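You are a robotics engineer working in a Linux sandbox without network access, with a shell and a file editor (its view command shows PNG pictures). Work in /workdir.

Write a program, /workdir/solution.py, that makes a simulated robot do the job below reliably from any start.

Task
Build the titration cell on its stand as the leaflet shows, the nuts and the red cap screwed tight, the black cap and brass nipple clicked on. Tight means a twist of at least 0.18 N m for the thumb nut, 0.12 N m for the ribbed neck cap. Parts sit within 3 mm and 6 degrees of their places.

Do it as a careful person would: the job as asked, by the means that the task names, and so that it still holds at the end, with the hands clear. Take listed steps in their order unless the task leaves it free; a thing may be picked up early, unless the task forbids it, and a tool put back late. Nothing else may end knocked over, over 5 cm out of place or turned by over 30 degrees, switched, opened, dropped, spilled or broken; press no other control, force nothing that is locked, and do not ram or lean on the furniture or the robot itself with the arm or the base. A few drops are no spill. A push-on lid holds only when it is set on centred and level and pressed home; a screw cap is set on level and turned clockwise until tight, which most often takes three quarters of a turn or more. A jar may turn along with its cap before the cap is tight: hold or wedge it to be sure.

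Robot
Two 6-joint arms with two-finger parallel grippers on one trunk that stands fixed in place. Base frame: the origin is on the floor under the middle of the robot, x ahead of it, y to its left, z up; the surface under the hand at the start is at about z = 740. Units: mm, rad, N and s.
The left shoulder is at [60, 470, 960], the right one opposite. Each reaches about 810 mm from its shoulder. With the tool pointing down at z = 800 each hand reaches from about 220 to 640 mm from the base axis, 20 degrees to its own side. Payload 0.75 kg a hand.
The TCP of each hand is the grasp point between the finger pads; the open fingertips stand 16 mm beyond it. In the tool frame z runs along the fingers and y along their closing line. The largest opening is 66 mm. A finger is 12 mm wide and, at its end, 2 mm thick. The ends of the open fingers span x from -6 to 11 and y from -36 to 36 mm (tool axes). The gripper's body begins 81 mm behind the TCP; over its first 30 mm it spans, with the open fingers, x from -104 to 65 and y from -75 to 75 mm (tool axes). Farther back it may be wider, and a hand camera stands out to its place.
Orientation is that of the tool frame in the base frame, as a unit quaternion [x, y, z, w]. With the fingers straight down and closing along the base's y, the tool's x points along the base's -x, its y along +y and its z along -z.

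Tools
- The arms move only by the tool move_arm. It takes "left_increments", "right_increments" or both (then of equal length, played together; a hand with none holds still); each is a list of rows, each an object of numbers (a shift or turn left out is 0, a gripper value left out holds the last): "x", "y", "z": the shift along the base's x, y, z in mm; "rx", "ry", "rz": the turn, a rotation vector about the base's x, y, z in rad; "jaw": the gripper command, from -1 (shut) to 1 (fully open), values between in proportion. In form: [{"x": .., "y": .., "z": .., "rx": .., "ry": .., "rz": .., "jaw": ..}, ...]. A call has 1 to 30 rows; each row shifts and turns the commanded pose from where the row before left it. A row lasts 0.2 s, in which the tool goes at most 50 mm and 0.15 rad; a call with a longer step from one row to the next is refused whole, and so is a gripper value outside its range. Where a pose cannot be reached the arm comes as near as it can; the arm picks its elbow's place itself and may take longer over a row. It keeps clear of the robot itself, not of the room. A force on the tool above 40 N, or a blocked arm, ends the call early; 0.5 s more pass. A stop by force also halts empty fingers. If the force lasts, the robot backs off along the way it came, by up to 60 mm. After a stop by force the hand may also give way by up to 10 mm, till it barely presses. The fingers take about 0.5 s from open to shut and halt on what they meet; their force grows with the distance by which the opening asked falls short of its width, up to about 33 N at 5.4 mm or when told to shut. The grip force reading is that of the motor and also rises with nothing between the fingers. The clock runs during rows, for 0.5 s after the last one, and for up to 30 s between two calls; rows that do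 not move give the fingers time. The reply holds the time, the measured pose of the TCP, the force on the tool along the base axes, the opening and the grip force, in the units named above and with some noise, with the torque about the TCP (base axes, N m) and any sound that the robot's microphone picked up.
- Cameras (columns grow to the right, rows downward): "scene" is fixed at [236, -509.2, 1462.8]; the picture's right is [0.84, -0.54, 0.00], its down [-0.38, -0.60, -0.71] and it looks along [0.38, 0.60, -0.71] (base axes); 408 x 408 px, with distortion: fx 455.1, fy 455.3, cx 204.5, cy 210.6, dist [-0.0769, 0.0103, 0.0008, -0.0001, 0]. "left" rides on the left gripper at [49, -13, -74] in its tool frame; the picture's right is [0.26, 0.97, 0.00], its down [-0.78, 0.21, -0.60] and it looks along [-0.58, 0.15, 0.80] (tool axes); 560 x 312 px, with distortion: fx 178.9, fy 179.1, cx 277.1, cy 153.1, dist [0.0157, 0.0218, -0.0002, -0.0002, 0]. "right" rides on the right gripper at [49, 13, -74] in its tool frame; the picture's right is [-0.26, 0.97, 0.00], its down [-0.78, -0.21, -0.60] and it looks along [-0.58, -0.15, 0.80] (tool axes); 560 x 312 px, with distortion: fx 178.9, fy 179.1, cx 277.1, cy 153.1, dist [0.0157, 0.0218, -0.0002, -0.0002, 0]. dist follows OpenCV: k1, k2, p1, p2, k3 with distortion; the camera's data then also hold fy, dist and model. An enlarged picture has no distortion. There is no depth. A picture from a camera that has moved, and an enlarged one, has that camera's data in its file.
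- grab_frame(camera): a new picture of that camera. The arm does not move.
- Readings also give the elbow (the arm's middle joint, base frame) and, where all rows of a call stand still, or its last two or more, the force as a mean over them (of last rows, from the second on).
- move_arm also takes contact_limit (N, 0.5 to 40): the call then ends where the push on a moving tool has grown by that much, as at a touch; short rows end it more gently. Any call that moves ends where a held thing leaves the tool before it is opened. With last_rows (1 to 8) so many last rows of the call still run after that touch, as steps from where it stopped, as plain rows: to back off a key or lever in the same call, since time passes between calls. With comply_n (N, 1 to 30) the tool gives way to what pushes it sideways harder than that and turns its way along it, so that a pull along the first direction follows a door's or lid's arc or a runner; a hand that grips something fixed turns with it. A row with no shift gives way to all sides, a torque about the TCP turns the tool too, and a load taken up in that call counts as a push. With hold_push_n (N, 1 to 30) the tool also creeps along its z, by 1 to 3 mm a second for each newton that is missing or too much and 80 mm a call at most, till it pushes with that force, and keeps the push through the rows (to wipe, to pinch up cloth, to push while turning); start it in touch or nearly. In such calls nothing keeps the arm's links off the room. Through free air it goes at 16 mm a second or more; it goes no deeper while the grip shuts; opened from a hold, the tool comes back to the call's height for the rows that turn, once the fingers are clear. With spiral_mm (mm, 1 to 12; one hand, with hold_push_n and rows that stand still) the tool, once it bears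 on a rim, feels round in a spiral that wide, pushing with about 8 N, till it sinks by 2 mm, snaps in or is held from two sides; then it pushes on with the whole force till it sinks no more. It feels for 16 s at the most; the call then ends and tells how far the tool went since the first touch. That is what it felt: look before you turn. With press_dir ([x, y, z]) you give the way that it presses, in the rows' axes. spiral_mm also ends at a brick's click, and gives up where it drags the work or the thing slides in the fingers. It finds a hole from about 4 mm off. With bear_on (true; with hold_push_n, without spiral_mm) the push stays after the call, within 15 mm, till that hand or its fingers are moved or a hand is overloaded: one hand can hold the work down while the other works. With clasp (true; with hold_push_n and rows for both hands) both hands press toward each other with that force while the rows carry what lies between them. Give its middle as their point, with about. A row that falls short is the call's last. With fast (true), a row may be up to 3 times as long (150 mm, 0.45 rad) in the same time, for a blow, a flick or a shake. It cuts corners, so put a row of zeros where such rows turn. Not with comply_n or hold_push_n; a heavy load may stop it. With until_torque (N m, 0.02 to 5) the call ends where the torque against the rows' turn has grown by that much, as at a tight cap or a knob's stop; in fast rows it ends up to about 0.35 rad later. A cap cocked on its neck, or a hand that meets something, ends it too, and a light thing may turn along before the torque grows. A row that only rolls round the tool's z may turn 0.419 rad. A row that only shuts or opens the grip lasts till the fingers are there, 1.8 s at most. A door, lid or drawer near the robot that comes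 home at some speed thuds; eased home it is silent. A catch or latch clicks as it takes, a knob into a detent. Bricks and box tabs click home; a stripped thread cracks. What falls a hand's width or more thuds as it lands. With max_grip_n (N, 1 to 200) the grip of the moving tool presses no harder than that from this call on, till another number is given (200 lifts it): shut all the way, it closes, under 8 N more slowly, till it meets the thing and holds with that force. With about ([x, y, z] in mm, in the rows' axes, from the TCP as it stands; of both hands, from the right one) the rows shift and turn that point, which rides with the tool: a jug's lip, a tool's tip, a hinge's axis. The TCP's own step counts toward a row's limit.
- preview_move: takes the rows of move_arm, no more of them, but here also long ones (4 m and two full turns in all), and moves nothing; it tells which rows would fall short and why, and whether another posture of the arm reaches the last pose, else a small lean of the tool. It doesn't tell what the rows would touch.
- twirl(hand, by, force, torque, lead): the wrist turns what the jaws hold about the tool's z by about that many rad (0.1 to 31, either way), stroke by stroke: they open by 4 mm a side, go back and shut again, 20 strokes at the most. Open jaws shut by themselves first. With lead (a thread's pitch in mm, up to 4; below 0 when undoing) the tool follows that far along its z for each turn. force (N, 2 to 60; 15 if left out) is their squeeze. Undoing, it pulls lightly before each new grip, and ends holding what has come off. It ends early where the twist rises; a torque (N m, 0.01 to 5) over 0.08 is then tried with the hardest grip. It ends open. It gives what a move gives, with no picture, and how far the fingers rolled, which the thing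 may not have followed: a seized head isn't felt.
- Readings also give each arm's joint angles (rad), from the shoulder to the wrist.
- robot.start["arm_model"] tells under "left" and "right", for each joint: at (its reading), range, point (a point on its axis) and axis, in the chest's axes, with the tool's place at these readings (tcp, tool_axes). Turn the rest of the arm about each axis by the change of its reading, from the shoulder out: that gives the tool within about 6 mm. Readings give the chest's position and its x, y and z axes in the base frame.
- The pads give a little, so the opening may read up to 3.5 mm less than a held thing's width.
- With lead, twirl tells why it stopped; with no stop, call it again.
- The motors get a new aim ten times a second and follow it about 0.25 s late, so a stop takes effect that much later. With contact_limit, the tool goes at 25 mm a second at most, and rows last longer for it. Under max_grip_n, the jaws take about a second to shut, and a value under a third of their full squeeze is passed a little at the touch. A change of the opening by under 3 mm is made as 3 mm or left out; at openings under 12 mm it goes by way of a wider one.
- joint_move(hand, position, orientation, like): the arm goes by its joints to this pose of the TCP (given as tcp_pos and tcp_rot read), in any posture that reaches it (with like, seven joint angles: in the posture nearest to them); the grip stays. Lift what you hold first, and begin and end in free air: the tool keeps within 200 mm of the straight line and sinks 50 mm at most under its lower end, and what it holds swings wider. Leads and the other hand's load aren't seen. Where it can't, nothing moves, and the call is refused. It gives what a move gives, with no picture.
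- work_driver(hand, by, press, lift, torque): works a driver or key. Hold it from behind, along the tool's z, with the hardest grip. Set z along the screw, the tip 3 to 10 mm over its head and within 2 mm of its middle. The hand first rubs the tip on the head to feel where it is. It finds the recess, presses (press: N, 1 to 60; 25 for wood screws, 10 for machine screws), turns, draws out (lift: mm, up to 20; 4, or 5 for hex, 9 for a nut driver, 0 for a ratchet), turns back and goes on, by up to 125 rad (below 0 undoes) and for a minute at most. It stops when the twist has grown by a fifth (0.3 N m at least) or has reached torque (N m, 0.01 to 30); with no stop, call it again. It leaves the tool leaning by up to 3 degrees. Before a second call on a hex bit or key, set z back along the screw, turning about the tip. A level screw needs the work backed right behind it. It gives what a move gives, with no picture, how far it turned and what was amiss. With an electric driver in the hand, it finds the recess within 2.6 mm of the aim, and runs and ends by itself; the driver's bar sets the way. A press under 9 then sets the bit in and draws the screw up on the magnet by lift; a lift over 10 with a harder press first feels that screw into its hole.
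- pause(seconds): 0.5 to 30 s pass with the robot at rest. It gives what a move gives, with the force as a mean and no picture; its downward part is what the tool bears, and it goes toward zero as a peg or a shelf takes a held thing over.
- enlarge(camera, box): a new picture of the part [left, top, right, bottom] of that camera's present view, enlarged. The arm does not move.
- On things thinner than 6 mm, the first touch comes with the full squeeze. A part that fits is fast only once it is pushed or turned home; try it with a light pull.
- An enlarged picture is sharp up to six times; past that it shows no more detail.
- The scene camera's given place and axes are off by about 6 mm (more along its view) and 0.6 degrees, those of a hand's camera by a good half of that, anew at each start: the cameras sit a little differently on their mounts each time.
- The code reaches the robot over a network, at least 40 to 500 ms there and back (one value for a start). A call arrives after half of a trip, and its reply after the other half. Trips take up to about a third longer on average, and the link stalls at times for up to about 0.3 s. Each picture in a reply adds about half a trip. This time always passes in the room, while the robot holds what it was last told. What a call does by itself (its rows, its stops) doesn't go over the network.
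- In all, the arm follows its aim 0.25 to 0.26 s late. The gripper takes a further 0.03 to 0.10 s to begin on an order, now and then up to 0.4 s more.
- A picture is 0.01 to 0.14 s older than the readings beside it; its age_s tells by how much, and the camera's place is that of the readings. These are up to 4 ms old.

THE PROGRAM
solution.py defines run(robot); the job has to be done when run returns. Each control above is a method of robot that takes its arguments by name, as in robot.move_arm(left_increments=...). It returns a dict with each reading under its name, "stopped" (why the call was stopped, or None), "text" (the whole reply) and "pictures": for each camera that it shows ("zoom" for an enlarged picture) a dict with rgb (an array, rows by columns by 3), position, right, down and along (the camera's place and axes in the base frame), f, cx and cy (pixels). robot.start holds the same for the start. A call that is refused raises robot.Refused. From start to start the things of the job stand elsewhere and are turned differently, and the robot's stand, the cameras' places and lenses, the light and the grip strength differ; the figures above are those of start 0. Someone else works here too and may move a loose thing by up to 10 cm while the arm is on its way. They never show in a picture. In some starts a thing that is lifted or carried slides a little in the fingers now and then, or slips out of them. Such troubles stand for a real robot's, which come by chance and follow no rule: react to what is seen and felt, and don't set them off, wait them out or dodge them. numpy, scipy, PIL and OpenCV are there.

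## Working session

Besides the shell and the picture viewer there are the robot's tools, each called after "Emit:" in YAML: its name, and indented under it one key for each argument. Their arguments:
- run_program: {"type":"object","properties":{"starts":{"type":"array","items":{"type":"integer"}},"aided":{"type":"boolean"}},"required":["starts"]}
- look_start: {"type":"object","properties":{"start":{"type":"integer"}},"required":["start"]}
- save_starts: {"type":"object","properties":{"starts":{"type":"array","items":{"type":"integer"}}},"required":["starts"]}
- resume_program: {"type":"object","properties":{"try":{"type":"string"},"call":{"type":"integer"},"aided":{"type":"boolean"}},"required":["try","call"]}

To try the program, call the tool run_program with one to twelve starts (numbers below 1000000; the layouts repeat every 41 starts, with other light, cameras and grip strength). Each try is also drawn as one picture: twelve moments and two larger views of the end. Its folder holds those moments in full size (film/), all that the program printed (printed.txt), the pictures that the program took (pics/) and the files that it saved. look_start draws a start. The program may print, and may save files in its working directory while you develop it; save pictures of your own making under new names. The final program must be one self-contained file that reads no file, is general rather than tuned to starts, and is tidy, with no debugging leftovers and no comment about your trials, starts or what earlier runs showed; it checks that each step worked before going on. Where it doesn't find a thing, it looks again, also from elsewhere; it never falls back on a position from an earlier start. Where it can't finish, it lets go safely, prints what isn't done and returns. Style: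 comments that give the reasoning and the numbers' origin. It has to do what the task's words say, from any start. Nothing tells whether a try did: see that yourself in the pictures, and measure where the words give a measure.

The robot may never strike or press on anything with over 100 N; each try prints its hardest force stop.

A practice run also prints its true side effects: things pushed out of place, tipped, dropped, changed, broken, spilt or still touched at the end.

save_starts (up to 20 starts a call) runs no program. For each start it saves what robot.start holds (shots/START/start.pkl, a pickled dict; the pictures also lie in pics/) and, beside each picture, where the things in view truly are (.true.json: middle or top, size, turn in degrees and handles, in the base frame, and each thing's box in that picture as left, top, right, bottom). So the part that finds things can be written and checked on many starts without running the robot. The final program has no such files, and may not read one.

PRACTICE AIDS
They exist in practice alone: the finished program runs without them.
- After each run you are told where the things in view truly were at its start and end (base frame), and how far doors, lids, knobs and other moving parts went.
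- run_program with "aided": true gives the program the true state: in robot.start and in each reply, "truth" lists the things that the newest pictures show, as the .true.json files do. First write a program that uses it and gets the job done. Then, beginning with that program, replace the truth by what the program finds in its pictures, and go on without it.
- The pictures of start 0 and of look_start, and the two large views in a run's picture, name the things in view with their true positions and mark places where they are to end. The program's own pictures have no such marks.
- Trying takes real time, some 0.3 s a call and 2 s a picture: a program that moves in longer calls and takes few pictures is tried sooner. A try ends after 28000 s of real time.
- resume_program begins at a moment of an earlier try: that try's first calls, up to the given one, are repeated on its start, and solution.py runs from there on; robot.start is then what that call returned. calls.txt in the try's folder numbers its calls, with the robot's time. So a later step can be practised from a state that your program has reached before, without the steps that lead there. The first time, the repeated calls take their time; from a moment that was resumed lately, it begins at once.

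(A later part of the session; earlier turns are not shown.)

```bash
cd /workdir; wc -l src/*.py; cat src/90_job.py
```

```text
   223 src/10_geometry.py
   181 src/20_parts.py
   136 src/30_belief.py
   271 src/40_arm.py
   283 src/50_vision.py
   221 src/60_bench.py
   212 src/70_find.py
   376 src/80_skills.py
   118 src/82_fasten.py
   260 src/90_job.py
  2281 total


# ----------------------------------------------------------------------------
# The job.
# ----------------------------------------------------------------------------

class Job(Fitter):
    def __init__(self, robot):
        super().__init__(robot)
        self.to_do, self.flaws = [*POCKETS, *LOOSE, *HOLES], []

    # --- when something is amiss ---

    def confirm(self, thing):
        """Looks at the stand, the tray or the rack from above. If it is not where it was,
        its outline is sought as far as it may have been moved, which is 10 cm."""
        p, R = thing.p, thing.R
        family, middle = [t for t in self.family(thing) if t in self.things], thing.point(0, 0, thing.kind.top / 2)
        thing.loosen([3, 3, 0, 0, 0, 0.03])
        for view in self.overlook(middle, thing.kind.radius + 15, tilt=0.45, distance=300):
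            if self.fit(view, *family):
                return
        guesses = [(None, p, rz(angle) @ R) for angle in np.arange(-0.75, 0.8, 0.15)]
        for swung in (0, 0.6, -0.6):
            for view in self.overlook(middle, thing.kind.radius + 110, None, swung, 0.3, distance=360):
                if self.try_out(view, thing, guesses, [35, 35, 0.05, 0, 0, 0.05]):
                    return
        thing.put(None, p, R, lying_spread(thing.kind, R))
        self.find(thing)

    def stuck_in(self, thing, slot):
        """Looks whether a thing sits in a seat or a pocket, perhaps high, or cocked in
        its mouth. What one view suggests, the next has to bear out."""
        leans = [np.eye(3)] + [turn(size * rz(k * np.pi / 3)[0]) for size in (0.25, 0.5) for k in range(6)]
        base, at, entry, foot, last = slot.base, slot.at, slot.entry, thing.kind.foot * EZ, thing.pose()
        turned = rz(bearing(base.pose()[1].T @ last[1][:, 0]))
        guesses = ([(base, at + (entry - 4) * EZ + foot - W @ foot, W @ turned) for W in leans]
                   + [(base, at + height * EZ, turned) for height in np.arange(0, entry - 4, 6)])
        middle = base.point(*at + (thing.kind.top + entry) / 2 * EZ)
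        size, found = thing.body().size, False
        for swung, tilt in ((0, 0.8), (0.7, 0.5), (-0.7, 0.5), (0.3, 0.2)):
            for view in self.overlook(middle, size + 12, None, swung, tilt, distance=190 + size):
                if found and self.fit(view, thing, least=0.48):
                    return True
                found = self.try_out(view, thing, guesses, [1.5, 1.5, 3, 0.07, 0.07, 0])
        thing.put(None, *last, np.zeros(6))
        return False

    def recover(self, thing, seat):
        """Finds out how things stand after a hitch: whether the stand is still in its
        place, how the thing is held, or else where it has got to."""
        stand, holder = self.named["stand"], next((arm for arm in self.arms if thing.parent is arm and arm.held), None)
        for arm in self.arms:
            if arm is not holder:
                arm.let_go()
        if holder or thing is stand:
            self.confirm(stand)
            if holder and not self.refit(holder, thing):
                self.put_down(thing)
            return
        # What was let go near its pocket or its seat has most likely dropped into that.
        last, rest = thing.pose(), [t for t in self.things if t is not thing]
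        slots = [slot for slot in (thing.home, seat) if slot and norm((slot.pose()[0] - last[0])[:2]) < 40]
        if thing.parent in self.arms:
            self.things = rest
            thing.put(None, *last, np.zeros(6))
        self.confirm(stand)
        self.things = rest
        self.save("lost")
        for slot in slots:
            if slot is thing.home:
                self.confirm(slot.base)
            if thing.kind is STIR_BAR and slot is seat:
                # The cup's mouth is 62 mm wide, and its wall hides much of what lies in it.
                thing.put(seat.base, seat.at - seat.R[:, 2] * STIR_BAR.top / 2, seat.R, np.zeros(6))
            elif not self.stuck_in(thing, slot):
                continue
            self.things.append(thing)
            return
        self.find(thing, fallen=True)

    def persist(self, thing, seat, step):
        """Does a step until it tells that it has worked."""
        hitch = None
        for _ in range(8):
            try:
                if hitch:
                    self.recover(thing, seat)
                hitch = None
                if step():
                    return
                self.log("AGAIN", thing.name)
            except Hitch as new:
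                self.log("LOST", thing.name, new)
                hitch = new
        raise Trouble("the %s does not come right: %s" % (thing.name, hitch or "it is not as it should be"))

    # --- the stand's place ---

    def workplace(self, stand):
        """Screwing needs an upright hand, which cannot reach the middle of the bench.
        Returns the nearest place for the stand where it can, and what lies in the way."""
        home, R = stand.pose()
        screws = [R @ (*at, 190) for at in (*POSTS, NECK)]
        foot = STAND.skin[STAND.skin[:, 2] < 12][::2] @ R.T
        others = [(t, t.body()) for t in self.things if t.parent is None and t is not stand]

        places = []
        for x, y in itertools.product(range(360, 540, 10), range(0, 170, 10)):
            p = np.array([x, y, TABLE])
            cost = (sum(self.effort(p + at, 0).min() for at in screws)
                    + self.effort(p + 150 * EZ, 0.1).min()       # one hand reaches into the cup,
                    + self.effort(p + 200 * EZ, 0.6).max())      # and both reach the top of the cell
            places.append((cost + 0.02 * norm(p - home), p))
        best = 100, None, None
        for cost, p in sorted(places, key=lambda place: place[0]):
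            if cost < best[0]:
                swept = np.vstack([foot + at for at in np.linspace(home, p, 2 + int(norm(p - home) / 20))[1:]])
                near = [t for t, body in others if body.clearance(swept, 20) < 20]
                cost += sum(4 if t.name in LOOSE else np.inf for t in near)
                best = min(best, (cost, p, near), key=lambda place: place[0])
        self.log("workplace", best[0], home, best[1], [t.name for t in best[2] or ()])
        if best[1] is None:
            raise Trouble("there is no place for the stand within reach")
        return best[1:]

    def drag(self, stand, place):
        """Slides the stand by the wall of its ring, which is low enough not to tip it."""
        ways = []
        for arm, tilt in itertools.product(self.arms, self.TILTS):
            room = Room(self, arm, self.things, alone=True)
            for ease, hand in self.grasps(arm, stand, STAND.grip, tilt, 50):
                there = self.ease(room, compose((place, stand.R), hand), 10, 50)
                ways.append(Way(min(ease, there) - 2 * tilt, arm, hand, None))
        _, arm, hand, _ = max(ways, key=lambda way: way.ease)
        self.grasp(arm, stand, STAND.grip, hand)
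        goal, short = compose((place, stand.R), hand), None
        # The stand's friction is about 14 N; a pull that is too strong would carry it too far.
        # Where more than that no longer moves it, the arm is at its limit, and needs a new hold.
        for force in range(9, 30, 3):
            short, before = (goal[0] - arm.pose()[0]) * [1, 1, 0], short
            self.log("   drag", force, short, arm.force)
            if short @ unit(place - stand.p) < 4 or (force > 18 and norm(short - before) < 1.5):
                break
            self.steer(arm, goal, 6, learn=0, push=force * unit(short))
        arm.relax()
        arm.jaw(STAND.grip.width + 10)
        stand.put(None, np.r_[(arm.pose()[0] - stand.R @ hand[0])[:2], TABLE], stand.R, [4, 4, 0.05, 0, 0, 0.1])
        self.rise(arm, 50)
        self.confirm(stand)
        self.log("dragged", stand.p - place, bearing(stand.R[:, 0]) / DEG)

    def pull_near(self, stand):
        place, in_the_way = self.workplace(stand)
        track = [Body(STAND.solids, p, stand.R) for p in np.linspace(stand.p, place, 4)]
        for thing in in_the_way:
            self.persist(thing, None, lambda: self.put_down(thing, track) or True)
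        if norm(stand.p - place) > 12:
            self.drag(stand, place)
        return norm(stand.p - place) <= 12

    # --- the steps ---

    def drop_in(self, bar, seat, along):
        """Lets the bar go 36 mm over the bottom, which is as deep in the cup as the fingers can open."""
        cup, drop = seat.base, 36
        turns = [rz(along - bearing(cup.pose()[1][:, 0]) + end) @ ry(side * np.pi / 2)
                 for end in (0, np.pi) for side in (1, -1)]
        way = self.fetch(bar, [Seat(cup, seat.at + drop * EZ - R[:, 2] * bar.kind.top / 2, seat.entry + 4 - drop, R,
                                    keyed=True, play=4) for R in turns])
        arm, over, hold = way.arm, way.seat, (bar.p, bar.R)
        spin = self.line_up(arm, bar, over)
        # The fingers hide most of the bar, so its hold is better known from the taking.
        bar.put(arm, *hold, self.SLIDE)
        self.sink(arm, self.hand_for(bar, over, spin, 0), (over.entry, 20, 10, 4, 0), 1.0)
        self.log("bar at", cup.body().local(bar.point(0, 0, 12.5)), arm.force)
        arm.jaw(bar.kind.grip.width + over.play)
        bar.put(cup, over.at - drop * EZ, over.R, np.zeros(6))
        self.rise(arm, over.entry + 10)

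    def lay_in(self, bar, seat):
        """The stir bar is to lie in the middle of the cup, along the line of the posts. No finger
        reaches the bottom, so a bar that has bounced astray stays so, and the rest is built."""
        cup, stand = seat.base, self.named["stand"]
        if bar.parent is not cup:
            self.drop_in(bar, seat, bearing(stand.R[:, 0]))
        bar.loosen([5, 5, 0.05, 0, 0, 0.2])
        seen = any(self.fit(view, bar, cup) for swung in (0, 0.6, -0.6)
                   for view in self.overlook(cup.point(0, 0, 20), 30, None, swung, distance=230))
        off, axis = bar.point(0, 0, bar.kind.top / 2) - seat.pose()[0], bar.pose()[1][:, 2]
        self.log("SEATED bar", seen, off @ stand.R, np.arcsin(axis @ stand.R[:, 1]) / DEG)
        if not seen or norm(off) > 3 or abs(axis @ stand.R[:, 1]) > np.sin(6 * DEG):
            self.flaws.append("the stir bar is not seen within 3 mm and 6 degrees of its place in the cup")
        return True

    def steps(self):
        """The leaflet's steps 2 to 11: what to do with which part, its seat, and more.
        The entries are the lengths by which two parts overlap."""
        t = self.named
        stand, cup, head = t["stand"], t["cup"], t["head"]
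        for ordinal, at in zip(("first", "second"), POSTS):
            yield self.place, ordinal + " spacer", Seat(stand, (*at, 40), 107)
        yield self.place, "cup", Seat(stand, (0, 0, 40), 12)
        # The bar goes in before the gasket narrows the cup's mouth.
        yield self.lay_in, "stir bar", Seat(cup, (0, 0, 7.5), 68, ry(np.pi / 2))
        # A fingertip may land on the cup's rim as early as the gasket's skirt (6 deep) would. The
        # skirt has 2 mm of play, so any landing counts as within, and the look afterwards decides.
        yield self.place, "gasket", Seat(cup, (0, 0, 75), 6 + 1 + self.WITHIN)
        yield self.place, "head", Seat(stand, (0, 0, 119.6), 27.4, keyed=True)
        # The torques leave 0.1 N m for the reading's noise and the wrist's own friction.
        for ordinal, at in zip(("first", "second"), POSTS):
            yield self.screw_on, ordinal + " nut", Seat(stand, (*at, 133.6), 13.4), 0.3
        yield self.place, "septum", Seat(head, (*NECK, 28), -SEPTUM.foot)
        yield self.screw_on, "red cap", Seat(head, (*NECK, 17), 16), 0.22
        # The red cap bars the right hand from the yellow port, which therefore gets
        # the sleeve that is nearest to the left hand.
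        sleeves = {"yellow": "first sleeve", "blue": "second sleeve", "green": "third sleeve"}
        for colour, name in sleeves.items():
            yield self.place, name, Seat(head, (*PORTS[colour], 14), -SLEEVE.foot)
        # The far ports come first, so that the hand need not reach over tall parts.
        for name, colour in (("generator", "blue"), ("indicator", "yellow"), ("gas inlet", "green")):
            yield self.place, name, Seat(t[sleeves[colour]], (0, 0, SLEEVE.top), -t[name].kind.foot)
        yield self.click_on, "nipple", Seat(t["gas inlet"], (0, 0, 19.8), 8), Grip((12.9, 24.8), 5.8)
        yield self.click_on, "black cap", Seat(t["indicator"], (0, 0, 23.75), 8), Grip((17, 21), 6)
        yield self.place, "bead tube", Seat(t["generator"], (0, 0, GENERATOR.top), -BEAD_TUBE.foot)
        yield self.place, "stopper", Seat(t["bead tube"], (0, 0, BEAD_TUBE.top), -STOPPER.foot)

    def fit_part(self, do, name, seat, *more):
        thing = self.named[name]
        self.left.snapped = self.right.snapped = False
        self.persist(thing, seat, lambda: do(thing, seat, *more))
        self.to_do.remove(name)

    def work(self):
        self.survey()
        stand = self.named["stand"]
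        self.persist(stand, None, lambda: self.pull_near(stand))
        for step in self.steps():
            self.fit_part(*step)

    def withdraw(self):
        """Sets down what a hand still holds, and takes both hands clear."""
        for thing in self.things:
            if thing.parent in self.arms and thing.parent.held:
                with contextlib.suppress(Trouble):
                    self.put_down(thing)
        for arm in self.arms:
            with contextlib.suppress(Trouble):
                arm.let_go()
                self.park(arm)


def run(robot):
    job = Job(robot)
    try:
        job.work()
    except Exception as trouble:      # whatever the cause, the hands have to let go and come clear
        job.flaws.append("%s; not fitted: %s" % (trouble, ", ".join(job.to_do)))
    job.withdraw()
    print("Not done: %s." % "; ".join(job.flaws) if job.flaws else "The titration cell is built.")
```

```bash
cd /workdir; cat src/80_skills.py src/82_fasten.py
```

```text
# ----------------------------------------------------------------------------
# Planning: which hand takes a part, how, and by way of which place.
# ----------------------------------------------------------------------------

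def on_bench(kind, place, R, keyed=False):
    """Seats on the bench top. A round thing on its side gets two, as a hand may have it by either half."""
    at = np.r_[place[:2] - R[:2] @ kind.skin.mean(0), TABLE - (kind.skin @ R[2]).min()]
    return [Seat(None, at, 4, R @ rz(half), keyed) for half in (0, np.pi)[:1 + (lean(R) > 0.3)]]


def squared(kind, hand):
    """The same hold on a round thing, but with its y along the fingers' closing line."""
    return hand if kind.keyed else compose((np.zeros(3), rz(np.pi / 2 - bearing(hand[1][:, 1]))), hand)


def overhang(grip, R):
    """How far the fingers travel along their own line, in and out, at a ring that does
    not lie level. Moving straight up or down, the inner one would catch its upper half."""
    return 25 if grip.wall and abs(R[2, 2]) < 0.94 else 0


# A way to bring a thing to a seat; `hand` is the hand's pose in the thing's axes. Its ease is 12 at best.
Way = collections.namedtuple("Way", "ease arm hand seat")
NO_WAY = Way(-25.0, None, None, None)


class Planner(Finder):
    TILTS = np.array([0, 10, 20, 28, 35, 41, 46, 51, 57]) * DEG
    SWINGS = np.array([0, 12, -12, 25, -25, 40, -40, 55, -55, 75, -75]) * DEG

    def ease(self, room, pose, gap, rise):
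        """How good a place for the hand, and the way up from it, is: clearance up to 6 mm,
        less strain. The fingers' model is on the stout side and may just graze something."""
        postures, spare = [room.arm.solve(*raised(pose, height)) for height in (0, rise / 2, rise)], 6.0
        strain = max(map(room.arm.strain, postures))
        for q in postures:
            if strain == np.inf or (spare := room.left(q, gap, spare)) < -0.3:
                return -np.inf
        return min(spare, 8 * spare - 7) - strain

    def grasps(self, arm, thing, grip, tilt, rise):
        """Ways to take a thing at this tilt, the easiest first: their ease, and the hand."""
        room, pose = Room(self, arm, skip=[] if thing.kind.keyed else [thing], alone=True), thing.pose()
        ahead, axis, ways = bearing(thing.point(*grip.at, 0) - arm.shoulder), pose[1][:, 2], []
        turns = [(ahead + swung, tilt, 0) for swung in self.SWINGS]
        if abs(axis[2]) < 0.94:
            # What lies or leans is taken across its axis; a ring also higher up on its rim.
            turns = itertools.product((bearing(axis), bearing(-axis)), {tilt, -tilt},
                                      (0, 0.6, -0.6) if grip.wall else (0,))
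        floor = pose[0][2] + (thing.kind.skin @ pose[1][2]).min()
        for azimuth, slant, clock in turns:
            R = turn(clock * axis) @ tool(azimuth, slant)
            for place in grip.places(pose[1].T @ R):
                # The fingertips stay 1.2 mm over what the thing rests on.
                p = thing.point(*place)
                p += R[:, 2] * max(floor + 1.2 + 5 * norm(R[:2, 2]) - (p + R @ [3.5, 0, 16])[2], 0) / R[2, 2]
                ease = self.ease(room, (p, R), grip.width + 10, rise)
                ways.append((ease - 0.5 * abs(wrap(azimuth - ahead)) - abs(clock), compose(inverse(pose), (p, R))))
        return sorted(ways, key=lambda way: -way[0])

    def setting(self, arm, thing, seat, hand):
        """The ease of the best turn of a thing in its seat for a hand that holds it so, and that turn."""
        room = Room(self, arm, skip=[thing], alone=True, berth=0 if seat.base else 12)
        pose, hand = seat.pose(), squared(thing.kind, hand)
        ahead = bearing(pose[0] - arm.shoulder) - bearing(pose[1] @ hand[1][:, 1]) + np.pi / 2
        swings = [wrap(-ahead)] if seat.keyed else self.SWINGS if seat.base else np.arange(-165, 170, 15) * DEG
        # On the bench, or if the grip has come out low, the fingertips may land first, by up to 4 mm.
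        hover = 4 if thing.parent is arm or not seat.base else 0
        poses = {swung: raised(compose(seat.pose(ahead + swung), hand), hover) for swung in swings}
        return max((self.ease(room, pose, thing.kind.grip.width + seat.play, seat.entry + 25) - 0.5 * abs(swung),
                    ahead + swung) for swung, pose in poses.items())

    def plan(self, thing, seats):
        """The way that suits both the taking and the setting best."""
        kind, best = thing.kind, NO_WAY
        if thing.parent in self.arms:
            holds = [(6.0, thing.parent, inverse((thing.p, thing.R)))]
        else:
            # A wide thing, held off its middle, turns in a tilted grip more readily.
            holds = [(ease - (8 if kind.radius > 30 else 2) * tilt, arm, hand)
                     for arm, tilt in itertools.product(self.arms, self.TILTS) for ease, hand in
                     self.grasps(arm, thing, kind.grip, tilt, 30 - kind.foot)[:None if kind.keyed else 4]]
        for (ease, arm, hand), seat in itertools.product(sorted(holds, key=lambda hold: -hold[0]), seats):
            if ease + 6 > best.ease:
                way = Way(ease + self.setting(arm, thing, seat, hand)[0], arm, hand, seat)
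                best = max(best, way, key=lambda way: way.ease)
        return best

    def effort(self, p, tilt):
        """For each arm, the strain of a hand at this point."""
        return np.array([min(arm.strain(arm.solve(p, tool(bearing(p - arm.shoulder), tilt))), 100)
                         for arm in self.arms])

    def free_places(self, thing, ends, avoid=()):
        """Places on the bench with some 45 mm of room round the thing, the best first: two
        for each choice of the hands that take it from, or bring it to, the ends."""
        bodies, room = [t.body() for t in self.things if t is not thing] + list(avoid), thing.body().size + 45
        grid = np.array([[x, y, TABLE + 5] for x in range(290, 600, 20) for y in range(-280, 480, 20)])
        free = np.array([min(body.clearance(p[None], room) for body in bodies) - room for p in grid])
        here = np.array([self.effort(p + 20 * EZ, 0) for p in grid])
        there = [np.min([self.effort(end + 30 * EZ, tilt) + 6 * tilt for tilt in self.TILTS], 0) for end in ends]
        places = []
        for hands in itertools.product((0, 1), repeat=len(ends)):
            worth = free - 0.02 * norm(grid - ends[0]) - 2 * sum(here[:, i] + e[i] for i, e in zip(hands, there))
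            for handicap in (0, 10):
                places.append((worth.max() - handicap, grid[worth.argmax()]))
                worth[norm(grid - places[-1][1]) < 50] = -np.inf
        return [p for worth, p in sorted(places, key=lambda place: -place[0]) if worth > -100]

    def detour(self, thing, seats):
        """The best two ways, to a place on the bench and on from there to one of the seats."""
        kind, now, best = thing.kind, (thing.parent, thing.p, thing.R), (NO_WAY, NO_WAY)
        turns = [(rz(heading * DEG) @ rest, lean(rest) > 1) for rest in kind.rests() if lean(rest) < 2.2
                 for heading in range(0, 360, 30 if lean(rest) > 1 else 360)]
        for place in self.free_places(thing, [thing.pose()[0], seats[0].pose()[0]]):
            for R, keyed in turns:
                first = self.plan(thing, on_bench(kind, place, R, keyed))
                if first.arm:
                    # Supposing it lay there:
                    spin = self.setting(first.arm, thing, first.seat, first.hand)[1]
                    thing.parent, (thing.p, thing.R) = None, first.seat.pose(spin)
                    best = max(best, (first, self.plan(thing, seats)), key=lambda ways: sum(w.ease for w in ways))
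                    thing.parent, thing.p, thing.R = now
            if min(way.ease for way in best) > -2:
                break
        return best


# ----------------------------------------------------------------------------
# Handling: taking a part, and setting it into its seat.
# ----------------------------------------------------------------------------

class Hands(Planner):
    # How far a thing may have slid between the pads: along them, and turning about the closing line.
    SLIDE = np.array([2.5, 0.1, 3.5, 0.005, 0.03, 0.005])
    # A part that bears on a rim seems to sink by up to 3 mm, as it and the hand give way. Deeper, it is within.
    WITHIN = 3.5

    def steer(self, arm, goal, step=4.0, **options):
        """Straight to the goal. Returns by how much the hand has missed it."""
        path = arm.line(arm.pose(), goal, step)
        if path is None:
            raise Hitch("the %s hand cannot reach its goal" % arm.side)
        arm.follow(path, **options)
        return arm.pose()[0] - goal[0]

    def sink(self, arm, goal, heights, within):
        """Steps down through these heights over the goal. A joint that turns back
        crosses its friction and misses by some mm, so a hand that is not within
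        so many mm sideways rises and comes down anew."""
        for _ in range(4):
            for height in heights:
                miss = self.steer(arm, raised(goal, height), 6)
                self.log("   sink %.1f" % height, miss, arm.force)
            if norm(miss[:2]) < within:
                break
            within, heights = 1.2 * within, heights[-1] + np.array([14, 7, 3, 0])

    def reach(self, arm, goal, within):
        """Sinks onto the goal; the last 3 mm go by halves, as the joints move in jerks."""
        self.sink(arm, goal, (12, 7, 3), within)
        for share in (0.35, 0, 0, 0):
            high = arm.pose()[0][2] - goal[0][2]
            if high > 0.8:
                self.steer(arm, raised(goal, share * high))

    def rise(self, arm, height):
        self.steer(arm, raised(arm.pose(), height), 6, learn=0.3)

    def see(self, camera, thing, *others, least=0.4):
        return self.fit(camera.shoot(thing.body().corners, 10), thing, *others, least=least)

    def expect(self, camera, thing):
        if not self.see(camera, thing):
            raise Hitch("it is not where it was")

    def grasp(self, arm, thing, grip, hand):
        """Brings the fingers down round the thing and shuts them."""
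        self.park(arm.other)
        rise, run_in = min(max(thing.kind.top - grip.band[0] + 25, 40), 60), overhang(grip, thing.pose()[1])
        hand = backed(hand, run_in)
        while rise > 25 and arm.solve(*raised(compose(thing.pose(), hand), rise)) is None:
            rise -= 8
        self.go(arm, arm.solve(*raised(compose(thing.pose(), hand), rise)), jaw=grip.width + 10)
        # A light tray or rack slides a little whenever a part is taken from it.
        root = thing.supports()[-1]
        root.loosen([2, 2, 0, 0, 0, 0.02 * root.kind.keyed])
        self.expect(arm.camera, thing)
        self.steer(arm, raised(compose(thing.pose(), hand), 20), 8)
        self.expect(arm.camera, thing)
        goal = compose(thing.pose(), hand)
        self.reach(arm, goal, 2.5)
        if run_in:
            self.steer(arm, backed(goal, -run_in))
        arm.jaw(0)
        self.log("grasped", thing.name, arm.gap, grip.width, arm.pose()[0] - goal[0], arm.force)
        if not max(grip.width - 4.5, 0.5) < arm.gap < grip.width + 3:
            arm.jaw(grip.width + 10)
            raise Hitch("the fingers missed it")
        arm.held = arm.gap

    def take(self, thing, way):
        """Lifts a thing clear of a pocket, a hole or its seat, and of low things near it."""
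        arm, kind = way.arm, thing.kind
        if thing.parent is arm:
            return
        lift = 28 - kind.foot if lean(thing.pose()[1]) < 1 else 28
        if thing.parent is way.seat.base:
            lift = max(lift, way.seat.entry + 12)
        self.grasp(arm, thing, kind.grip, way.hand)
        thing.hand_to(arm, [1, 0.3, 1, 0.015, 0.03, 0.015])
        # The pads have drawn it to the middle between them, and square to them.
        local = np.r_[kind.grip.at, kind.grip.band[0] + 4]
        held, R = thing.p + thing.R @ local, swing(thing.R[:, 2], unit(thing.R[:, 2] * [1, 0, 1])) @ thing.R
        held[1] = np.sign(held[1]) * kind.grip.wall
        thing.p, thing.R = inverse(squared(kind, inverse((held - R @ local, R))))
        self.rise(arm, lift)
        self.log("lifted", arm.gap, arm.force)

    def refit(self, arm, thing):
        """Seeks a held thing that has turned between the pads. True if it is found."""
        pads = np.array([3.5, 0, 11])
        guesses = [(arm, pads + ry(a) @ (thing.p - pads), ry(a) @ thing.R) for a in np.arange(-90, 91, 10) * DEG]
        view = arm.camera.shoot(arm.point(*pads)[None], thing.body().size + 20)
        found = self.try_out(view, thing, guesses, [3.5, 0.3, 4.5, 0.01, 0.08, 0.01])
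        if not found:
            thing.put(*guesses[len(guesses) // 2], self.SLIDE)
        return found

    def hand_for(self, thing, seat, spin, height):
        """The hand's pose that has the held thing so high over its seat."""
        return compose(raised(seat.pose(spin), height), inverse((thing.p, thing.R)))

    def measure(self, arm, thing, seat, spread):
        """Fits the seat's parts and the held thing in both hands' cameras."""
        chain = seat.base.supports()
        chain[-1].loosen([0.4, 0.4, 0, 0, 0, 0.004])
        thing.loosen(spread)
        around = np.array([thing.point(0, 0, thing.kind.foot - 8), thing.point(0, 0, min(thing.kind.top, 20))])
        seat_seen = thing_seen = False
        for camera in (arm.other.camera, arm.camera):
            view = camera.shoot(around, thing.kind.radius + 20)
            placed = self.fit(view, *chain, judged=len(chain))
            seat_seen |= placed
            # Without the seat, an error of the other arm would be laid on the thing.
            thing_seen |= (placed or camera is arm.camera) and self.fit(view, thing)
        if not (seat_seen and thing_seen):
            raise Hitch("it has slid in the fingers" if seat_seen else "its seat is not where it was")

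    def line_up(self, arm, thing, seat):
        """Holds the thing just over its seat, measured from two sides. Returns its turn."""
        spin = self.setting(arm, thing, seat, inverse((thing.p, thing.R)))[1]
        self.park(arm.other)
        self.go(arm, arm.solve(*self.hand_for(thing, seat, spin, seat.entry + 16)))
        mouth = seat.pose()[0] + (seat.entry + thing.kind.foot + 8) * EZ
        seated = arm.bodies(arm.solve(*self.hand_for(thing, seat, spin, 0)))
        self.vantage(arm.other, mouth, [thing.body(), seat.base.body()], thing.kind.radius + 22,
                     [mouth - arm.camera.pose()[0]], seated)
        self.measure(arm, thing, seat, self.SLIDE)
        return spin

    def lower(self, arm, thing, seat, spin, aside, press):
        """Feels its way down. Returns how high over its seat the thing stays."""
        def goal(height):
            p, R = self.hand_for(thing, seat, spin, height)
            return p + aside, R

        self.sink(arm, goal(seat.entry), (10, 6.5, 3.5), 2.0)
        free, height = arm.force[2], seat.entry + 3.5
        above = thing.pose()[0][2] - seat.pose()[0][2]
        while True:
            careful = above > seat.entry - 6 or above < 7
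            height = min(height, above) - 2.0 if careful else max(above - 16, 4)
            self.steer(arm, goal(height), learn=0)
            above = thing.pose()[0][2] - seat.pose()[0][2]
            self.log("   lower %.1f %.1f" % (height, above), arm.pose()[0] - goal(height)[0], arm.force)
            limit = 4.0 if above > seat.entry - self.WITHIN else press
            if arm.force[2] - free > limit or height < above - 2 - limit or above < -4:
                return above

    def insert(self, arm, thing, seat, spin, press):
        """Lowers the thing into its seat; where it lands on the rim, it rises, is
        measured anew and is tried a little to another side."""
        for attempt in range(14):
            # The tries go round by the golden angle, so that none is like an earlier one. Every
            # other one starts nearer to the hand, as a tilted hand yields outward when it touches.
            aside = 0.7 * (attempt > 1) * rz(2.4 * attempt)[:, 0] - attempt % 2 * arm.pose()[1][:, 2] * [2, 2, 0]
            above = self.lower(arm, thing, seat, spin, aside, press)
            if above < seat.entry - self.WITHIN:
                return above
            self.steer(arm, self.hand_for(thing, seat, spin, seat.entry + 13), learn=0.3)
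            self.measure(arm, thing, seat, [0.5, 0.1, 1, 0.02, 0.03, 0.005])
        raise Hitch("it does not go into its place")

    def release(self, arm, thing, seat, spin, above=0.0):
        arm.jaw(thing.kind.grip.width + seat.play)
        thing.put(seat.base, seat.at + above * EZ, rz(spin) @ seat.R, [0.5, 0.5, 0.5, 0.01, 0.01, 0.01])
        if run_out := overhang(thing.kind.grip, seat.R):
            self.steer(arm, backed(arm.pose(), run_out))
        self.rise(arm, min(thing.kind.top - thing.kind.grip.band[0] + 20, 40))

    def shift(self, thing, way):
        """Brings a thing to a seat on the bench."""
        arm, seat = way.arm, way.seat
        self.take(thing, way)
        spin = self.setting(arm, thing, seat, inverse((thing.p, thing.R)))[1]
        self.go(arm, arm.solve(*self.hand_for(thing, seat, spin, 25)))
        thing.loosen(self.SLIDE)
        self.see(arm.camera, thing)
        self.lower(arm, thing, seat, spin, np.zeros(3), 3.0)
        arm.relax()
        self.release(arm, thing, seat, spin)
        thing.put(None, thing.p, thing.R, lying_spread(thing.kind, thing.R))
        self.expect(arm.camera, thing)

    def put_down(self, thing, avoid=()):
        """Brings a thing to a free place on the bench. Where the hand cannot turn it
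        to any side that it rests on, it is let go leaning on its foot."""
        places = self.free_places(thing, [thing.pose()[0]], avoid)
        for R in thing.kind.rests() + [ry(angle) for angle in (1.2, 0.8, 0.4, 0)]:
            way = self.plan(thing, [seat for place in places for seat in on_bench(thing.kind, place, R)])
            if way.arm:
                return self.shift(thing, way)
        raise Trouble("no hand can set the %s down" % thing.name)

    def fetch(self, thing, seats):
        """Takes a thing so that it can be set into one of the seats, if need be
        after setting it down elsewhere or on another side. Returns the way."""
        for _ in range(8):
            way = self.plan(thing, seats)
            first, second = self.detour(thing, seats) if way.ease < -5 else (NO_WAY, NO_WAY)
            self.log("plan", thing.name, *[(round(w.ease), w.arm.side, round(lean(-w.hand[1]) / DEG)) for w in (way, first, second) if w.arm])
            if way.arm and min(first.ease, second.ease) < way.ease + 3:
                # Once it is in the hand, the plan is made anew for the hold as it has come out.
                if thing.parent is way.arm:
                    return way
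                self.take(thing, way)
            elif first.arm:
                self.shift(thing, first)
            else:
                break
        raise Trouble("no hand can bring the %s to its place" % thing.name)

    def seated(self, thing, seat, cameras=(), within=1.5):
        """True if a thing sits level in its seat, no more than so many mm too high,
        as the cameras measure it or, with none given, as it was last seen."""
        if thing.parent is not seat.base:
            return False
        if cameras:
            thing.loosen([1, 1, 2, 0.04, 0.04, 0])
            # Seen along its axis, a cocked part looks as if it were seated; so all have to agree.
            if not all(self.see(camera, thing, *seat.base.supports()[:2], least=0.48) for camera in cameras):
                raise Hitch("it is not in its place")
        off = thing.p - seat.at
        self.log("SEATED", thing.name, off, lean(thing.R) / DEG)
        if off[2] < -1 - within:
            raise Hitch("its seat is bare")      # what was taken for it is the rim that should bear it
        if norm(off[:2]) > 2.5 or off[2] > within or lean(thing.R) > 5 * DEG:
            return False
        # It bears on its seat, unless a thread or a catch holds it up.
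        thing.put(seat.base, thing.p - (within <= 1.5) * off[2] * EZ,
                  rz(bearing(thing.R[:, 0])), [0.3, 0.3, 0.15, 0.001, 0.001, 0.005 * thing.kind.keyed])
        return True

    def place(self, thing, seat, within=1.5, press=5.0):
        """Sets a thing into its seat, unless it is there. True if it then sits well."""
        if self.seated(thing, seat, (), within):
            return True
        arm = self.fetch(thing, [seat]).arm
        spin = self.line_up(arm, thing, seat)
        self.save(thing.name + " over")
        above = self.insert(arm, thing, seat, spin, press)
        self.release(arm, thing, seat, spin, np.clip(above, 0, within) if within > 1.5 else 0)
        return self.seated(thing, seat, [arm.other.camera, arm.camera], within)


# ----------------------------------------------------------------------------
# Fastening: screwing tight and pressing home.
# ----------------------------------------------------------------------------

class Fitter(Hands):
    STROKE = 2.7      # the last joint turns to 3.05 rad either way

    def upright(self, arm, seat):
        """The pose of a hand that stands on the seat's axis, at the start of a
        stroke, with its tips 7.5 mm over the seat: clear of it, and on the
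        part both before and after its way down the thread."""
        p = seat.pose()[0] + (7.5 + 16) * EZ
        q = arm.solve(p, tool(bearing(p - arm.shoulder), 0))
        if q is None:
            raise Trouble("the %s hand cannot stand over the thread" % arm.side)
        return arm.pose(np.r_[q[:5], -arm.sign * self.STROKE])

    def centre(self, arm, goal):
        """A hand that is some mm off the axis swings the part round in a circle, and the stand walks."""
        for _ in range(3):
            if norm((arm.pose()[0] - goal[0]) * [1, 1, 0.4]) > 2.3:
                self.steer(arm, raised(goal, 20), 6)
                self.reach(arm, goal, 1.5)
                arm.relax()
                self.log("  centred", arm.pose()[0] - goal[0])

    def twist(self, arm, torque):
        """Turns on in small steps. True once the mean of three readings, whose noise is
        0.03 N m, shows the torque; False if the stroke ends or the grip slips first."""
        def felt(by):
            return arm.roll(arm.sign * arm.aim[5] + by, 0.1)[arm.side + "_torque"][2]

        reading, gap = felt(0), arm.gap
        while not (reading > torque - 0.03 and np.mean([reading, felt(0), felt(0)]) >= torque):
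            self.log("   twist", reading, arm.force, arm.gap)
            if arm.sign * arm.aim[5] > self.STROKE + 0.15 or arm.gap < gap - 2:
                return False
            reading = felt(0.05)
        self.log("   twist", reading, arm.force, arm.gap)
        return True

    def stroke(self, arm, thing, height, torque):
        """Grips a part that stands so high on its thread, and turns it on. True if it is tight."""
        arm.jaw(0)
        if abs(arm.gap - thing.kind.grip.width) > 3:
            return False
        # A stop comes 0.35 s late, so the last two turns go slowly: at 0.07 rad
        # to a row the cap, which firms by 1.5 N m per rad, gains 0.18 N m meanwhile.
        snug = arm.roll(self.STROKE, 0.4 if height > 2.5 else 0.07, until_torque=0.1)["stopped"]
        self.log("  snug", arm.gap, arm.sign * arm.q[5], bool(snug))
        return bool(snug) and self.twist(arm, torque)

    def screw_on(self, thing, seat, torque):
        """Sets a part on the start of its thread and turns it until it is tight."""
        if not self.place(thing, seat, seat.entry - 2.5):
            return False
        arm, stand = self.arms[self.effort(seat.pose()[0] + 25 * EZ, 0).argmin()], self.named["stand"]
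        wide, tight = thing.kind.grip.width + 12, False
        self.park(arm.other)
        self.go(arm, arm.solve(*raised(self.upright(arm, seat), 36)), jaw=wide)
        # A nut takes about seven strokes and the cap three.
        for _ in range(14):
            stand.loosen([2, 2, 0, 0, 0, 0.015])
            thing.loosen([0, 0, 1.5, 0, 0, 0])
            if not self.see(arm.camera, thing, seat.base):
                raise Hitch("it is not where it was")
            goal, height = self.upright(arm, seat), thing.p[2] - seat.at[2]
            self.log("stroke", height, arm.pose()[0] - goal[0], arm.force, stand.p)
            if tight and height < 2.5:
                break
            self.centre(arm, goal)
            if tight:
                # Stiff while still high, it sits cocked; a stroke backward lets it drop level.
                arm.roll(self.STROKE, 0.4)
                arm.jaw(0)
                arm.roll(-self.STROKE, 0.2)
            tight = not tight and self.stroke(arm, thing, height, torque)
            self.log("  turned", arm.gap, arm.sign * arm.q[5], tight)
            arm.jaw(wide)
            arm.roll(-self.STROKE, 0.4)
        self.rise(arm, 35)
        return tight and self.seated(thing, seat, [arm.camera], 2.5)

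    def press(self, thing, grip):
        """Presses on a part with shut fingertips, as pads that only hold it by its
        sides slide before it snaps. Returns the arm."""
        _, arm, hand = max(((ease - 8 * tilt, arm, hand) for arm in self.arms for tilt in self.TILTS[:4]
                            for ease, hand in self.grasps(arm, thing, grip, tilt, 35)), key=lambda way: way[0])
        self.park(arm.other)
        self.go(arm, arm.solve(*raised(compose(thing.pose(), hand), 30)), jaw=16)
        thing.loosen([0.5, 0.5, 0, 0, 0, 0])
        self.expect(arm.camera, thing)
        goal = compose(thing.pose(), hand)
        self.sink(arm, goal, (16, 10, 6, 2.5), 1.2)
        arm.jaw(0)
        self.steer(arm, goal, learn=0)
        # The task gives 6 to 30 N for a push fit; the robot stops at 40. The
        # joints' friction takes up to half of the force that is asked for.
        for force in range(2, 62, 4):
            if arm.snapped or arm.force[2] > 33 or arm.bear(arm.solve(*goal), force)["stopped"]:
                break
            self.log("   bear", force, arm.pose()[0] - goal[0], arm.force, arm.gap)
        arm.relax()
        arm.jaw(16)
        self.rise(arm, 30)
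        return arm

    def click_on(self, thing, seat, grip):
        """Sets a part on its pin and presses it until it is heard to snap. Its catch
        takes anywhere in the last 2 mm, so the height alone does not tell."""
        if not any(arm.snapped for arm in self.arms):
            if not self.place(thing, seat, 4.0, 3.0):
                return False
        if not any(arm.snapped for arm in self.arms):
            self.seated(thing, seat, [self.press(thing, grip).camera], 4.0)
        return any(arm.snapped for arm in self.arms)
```

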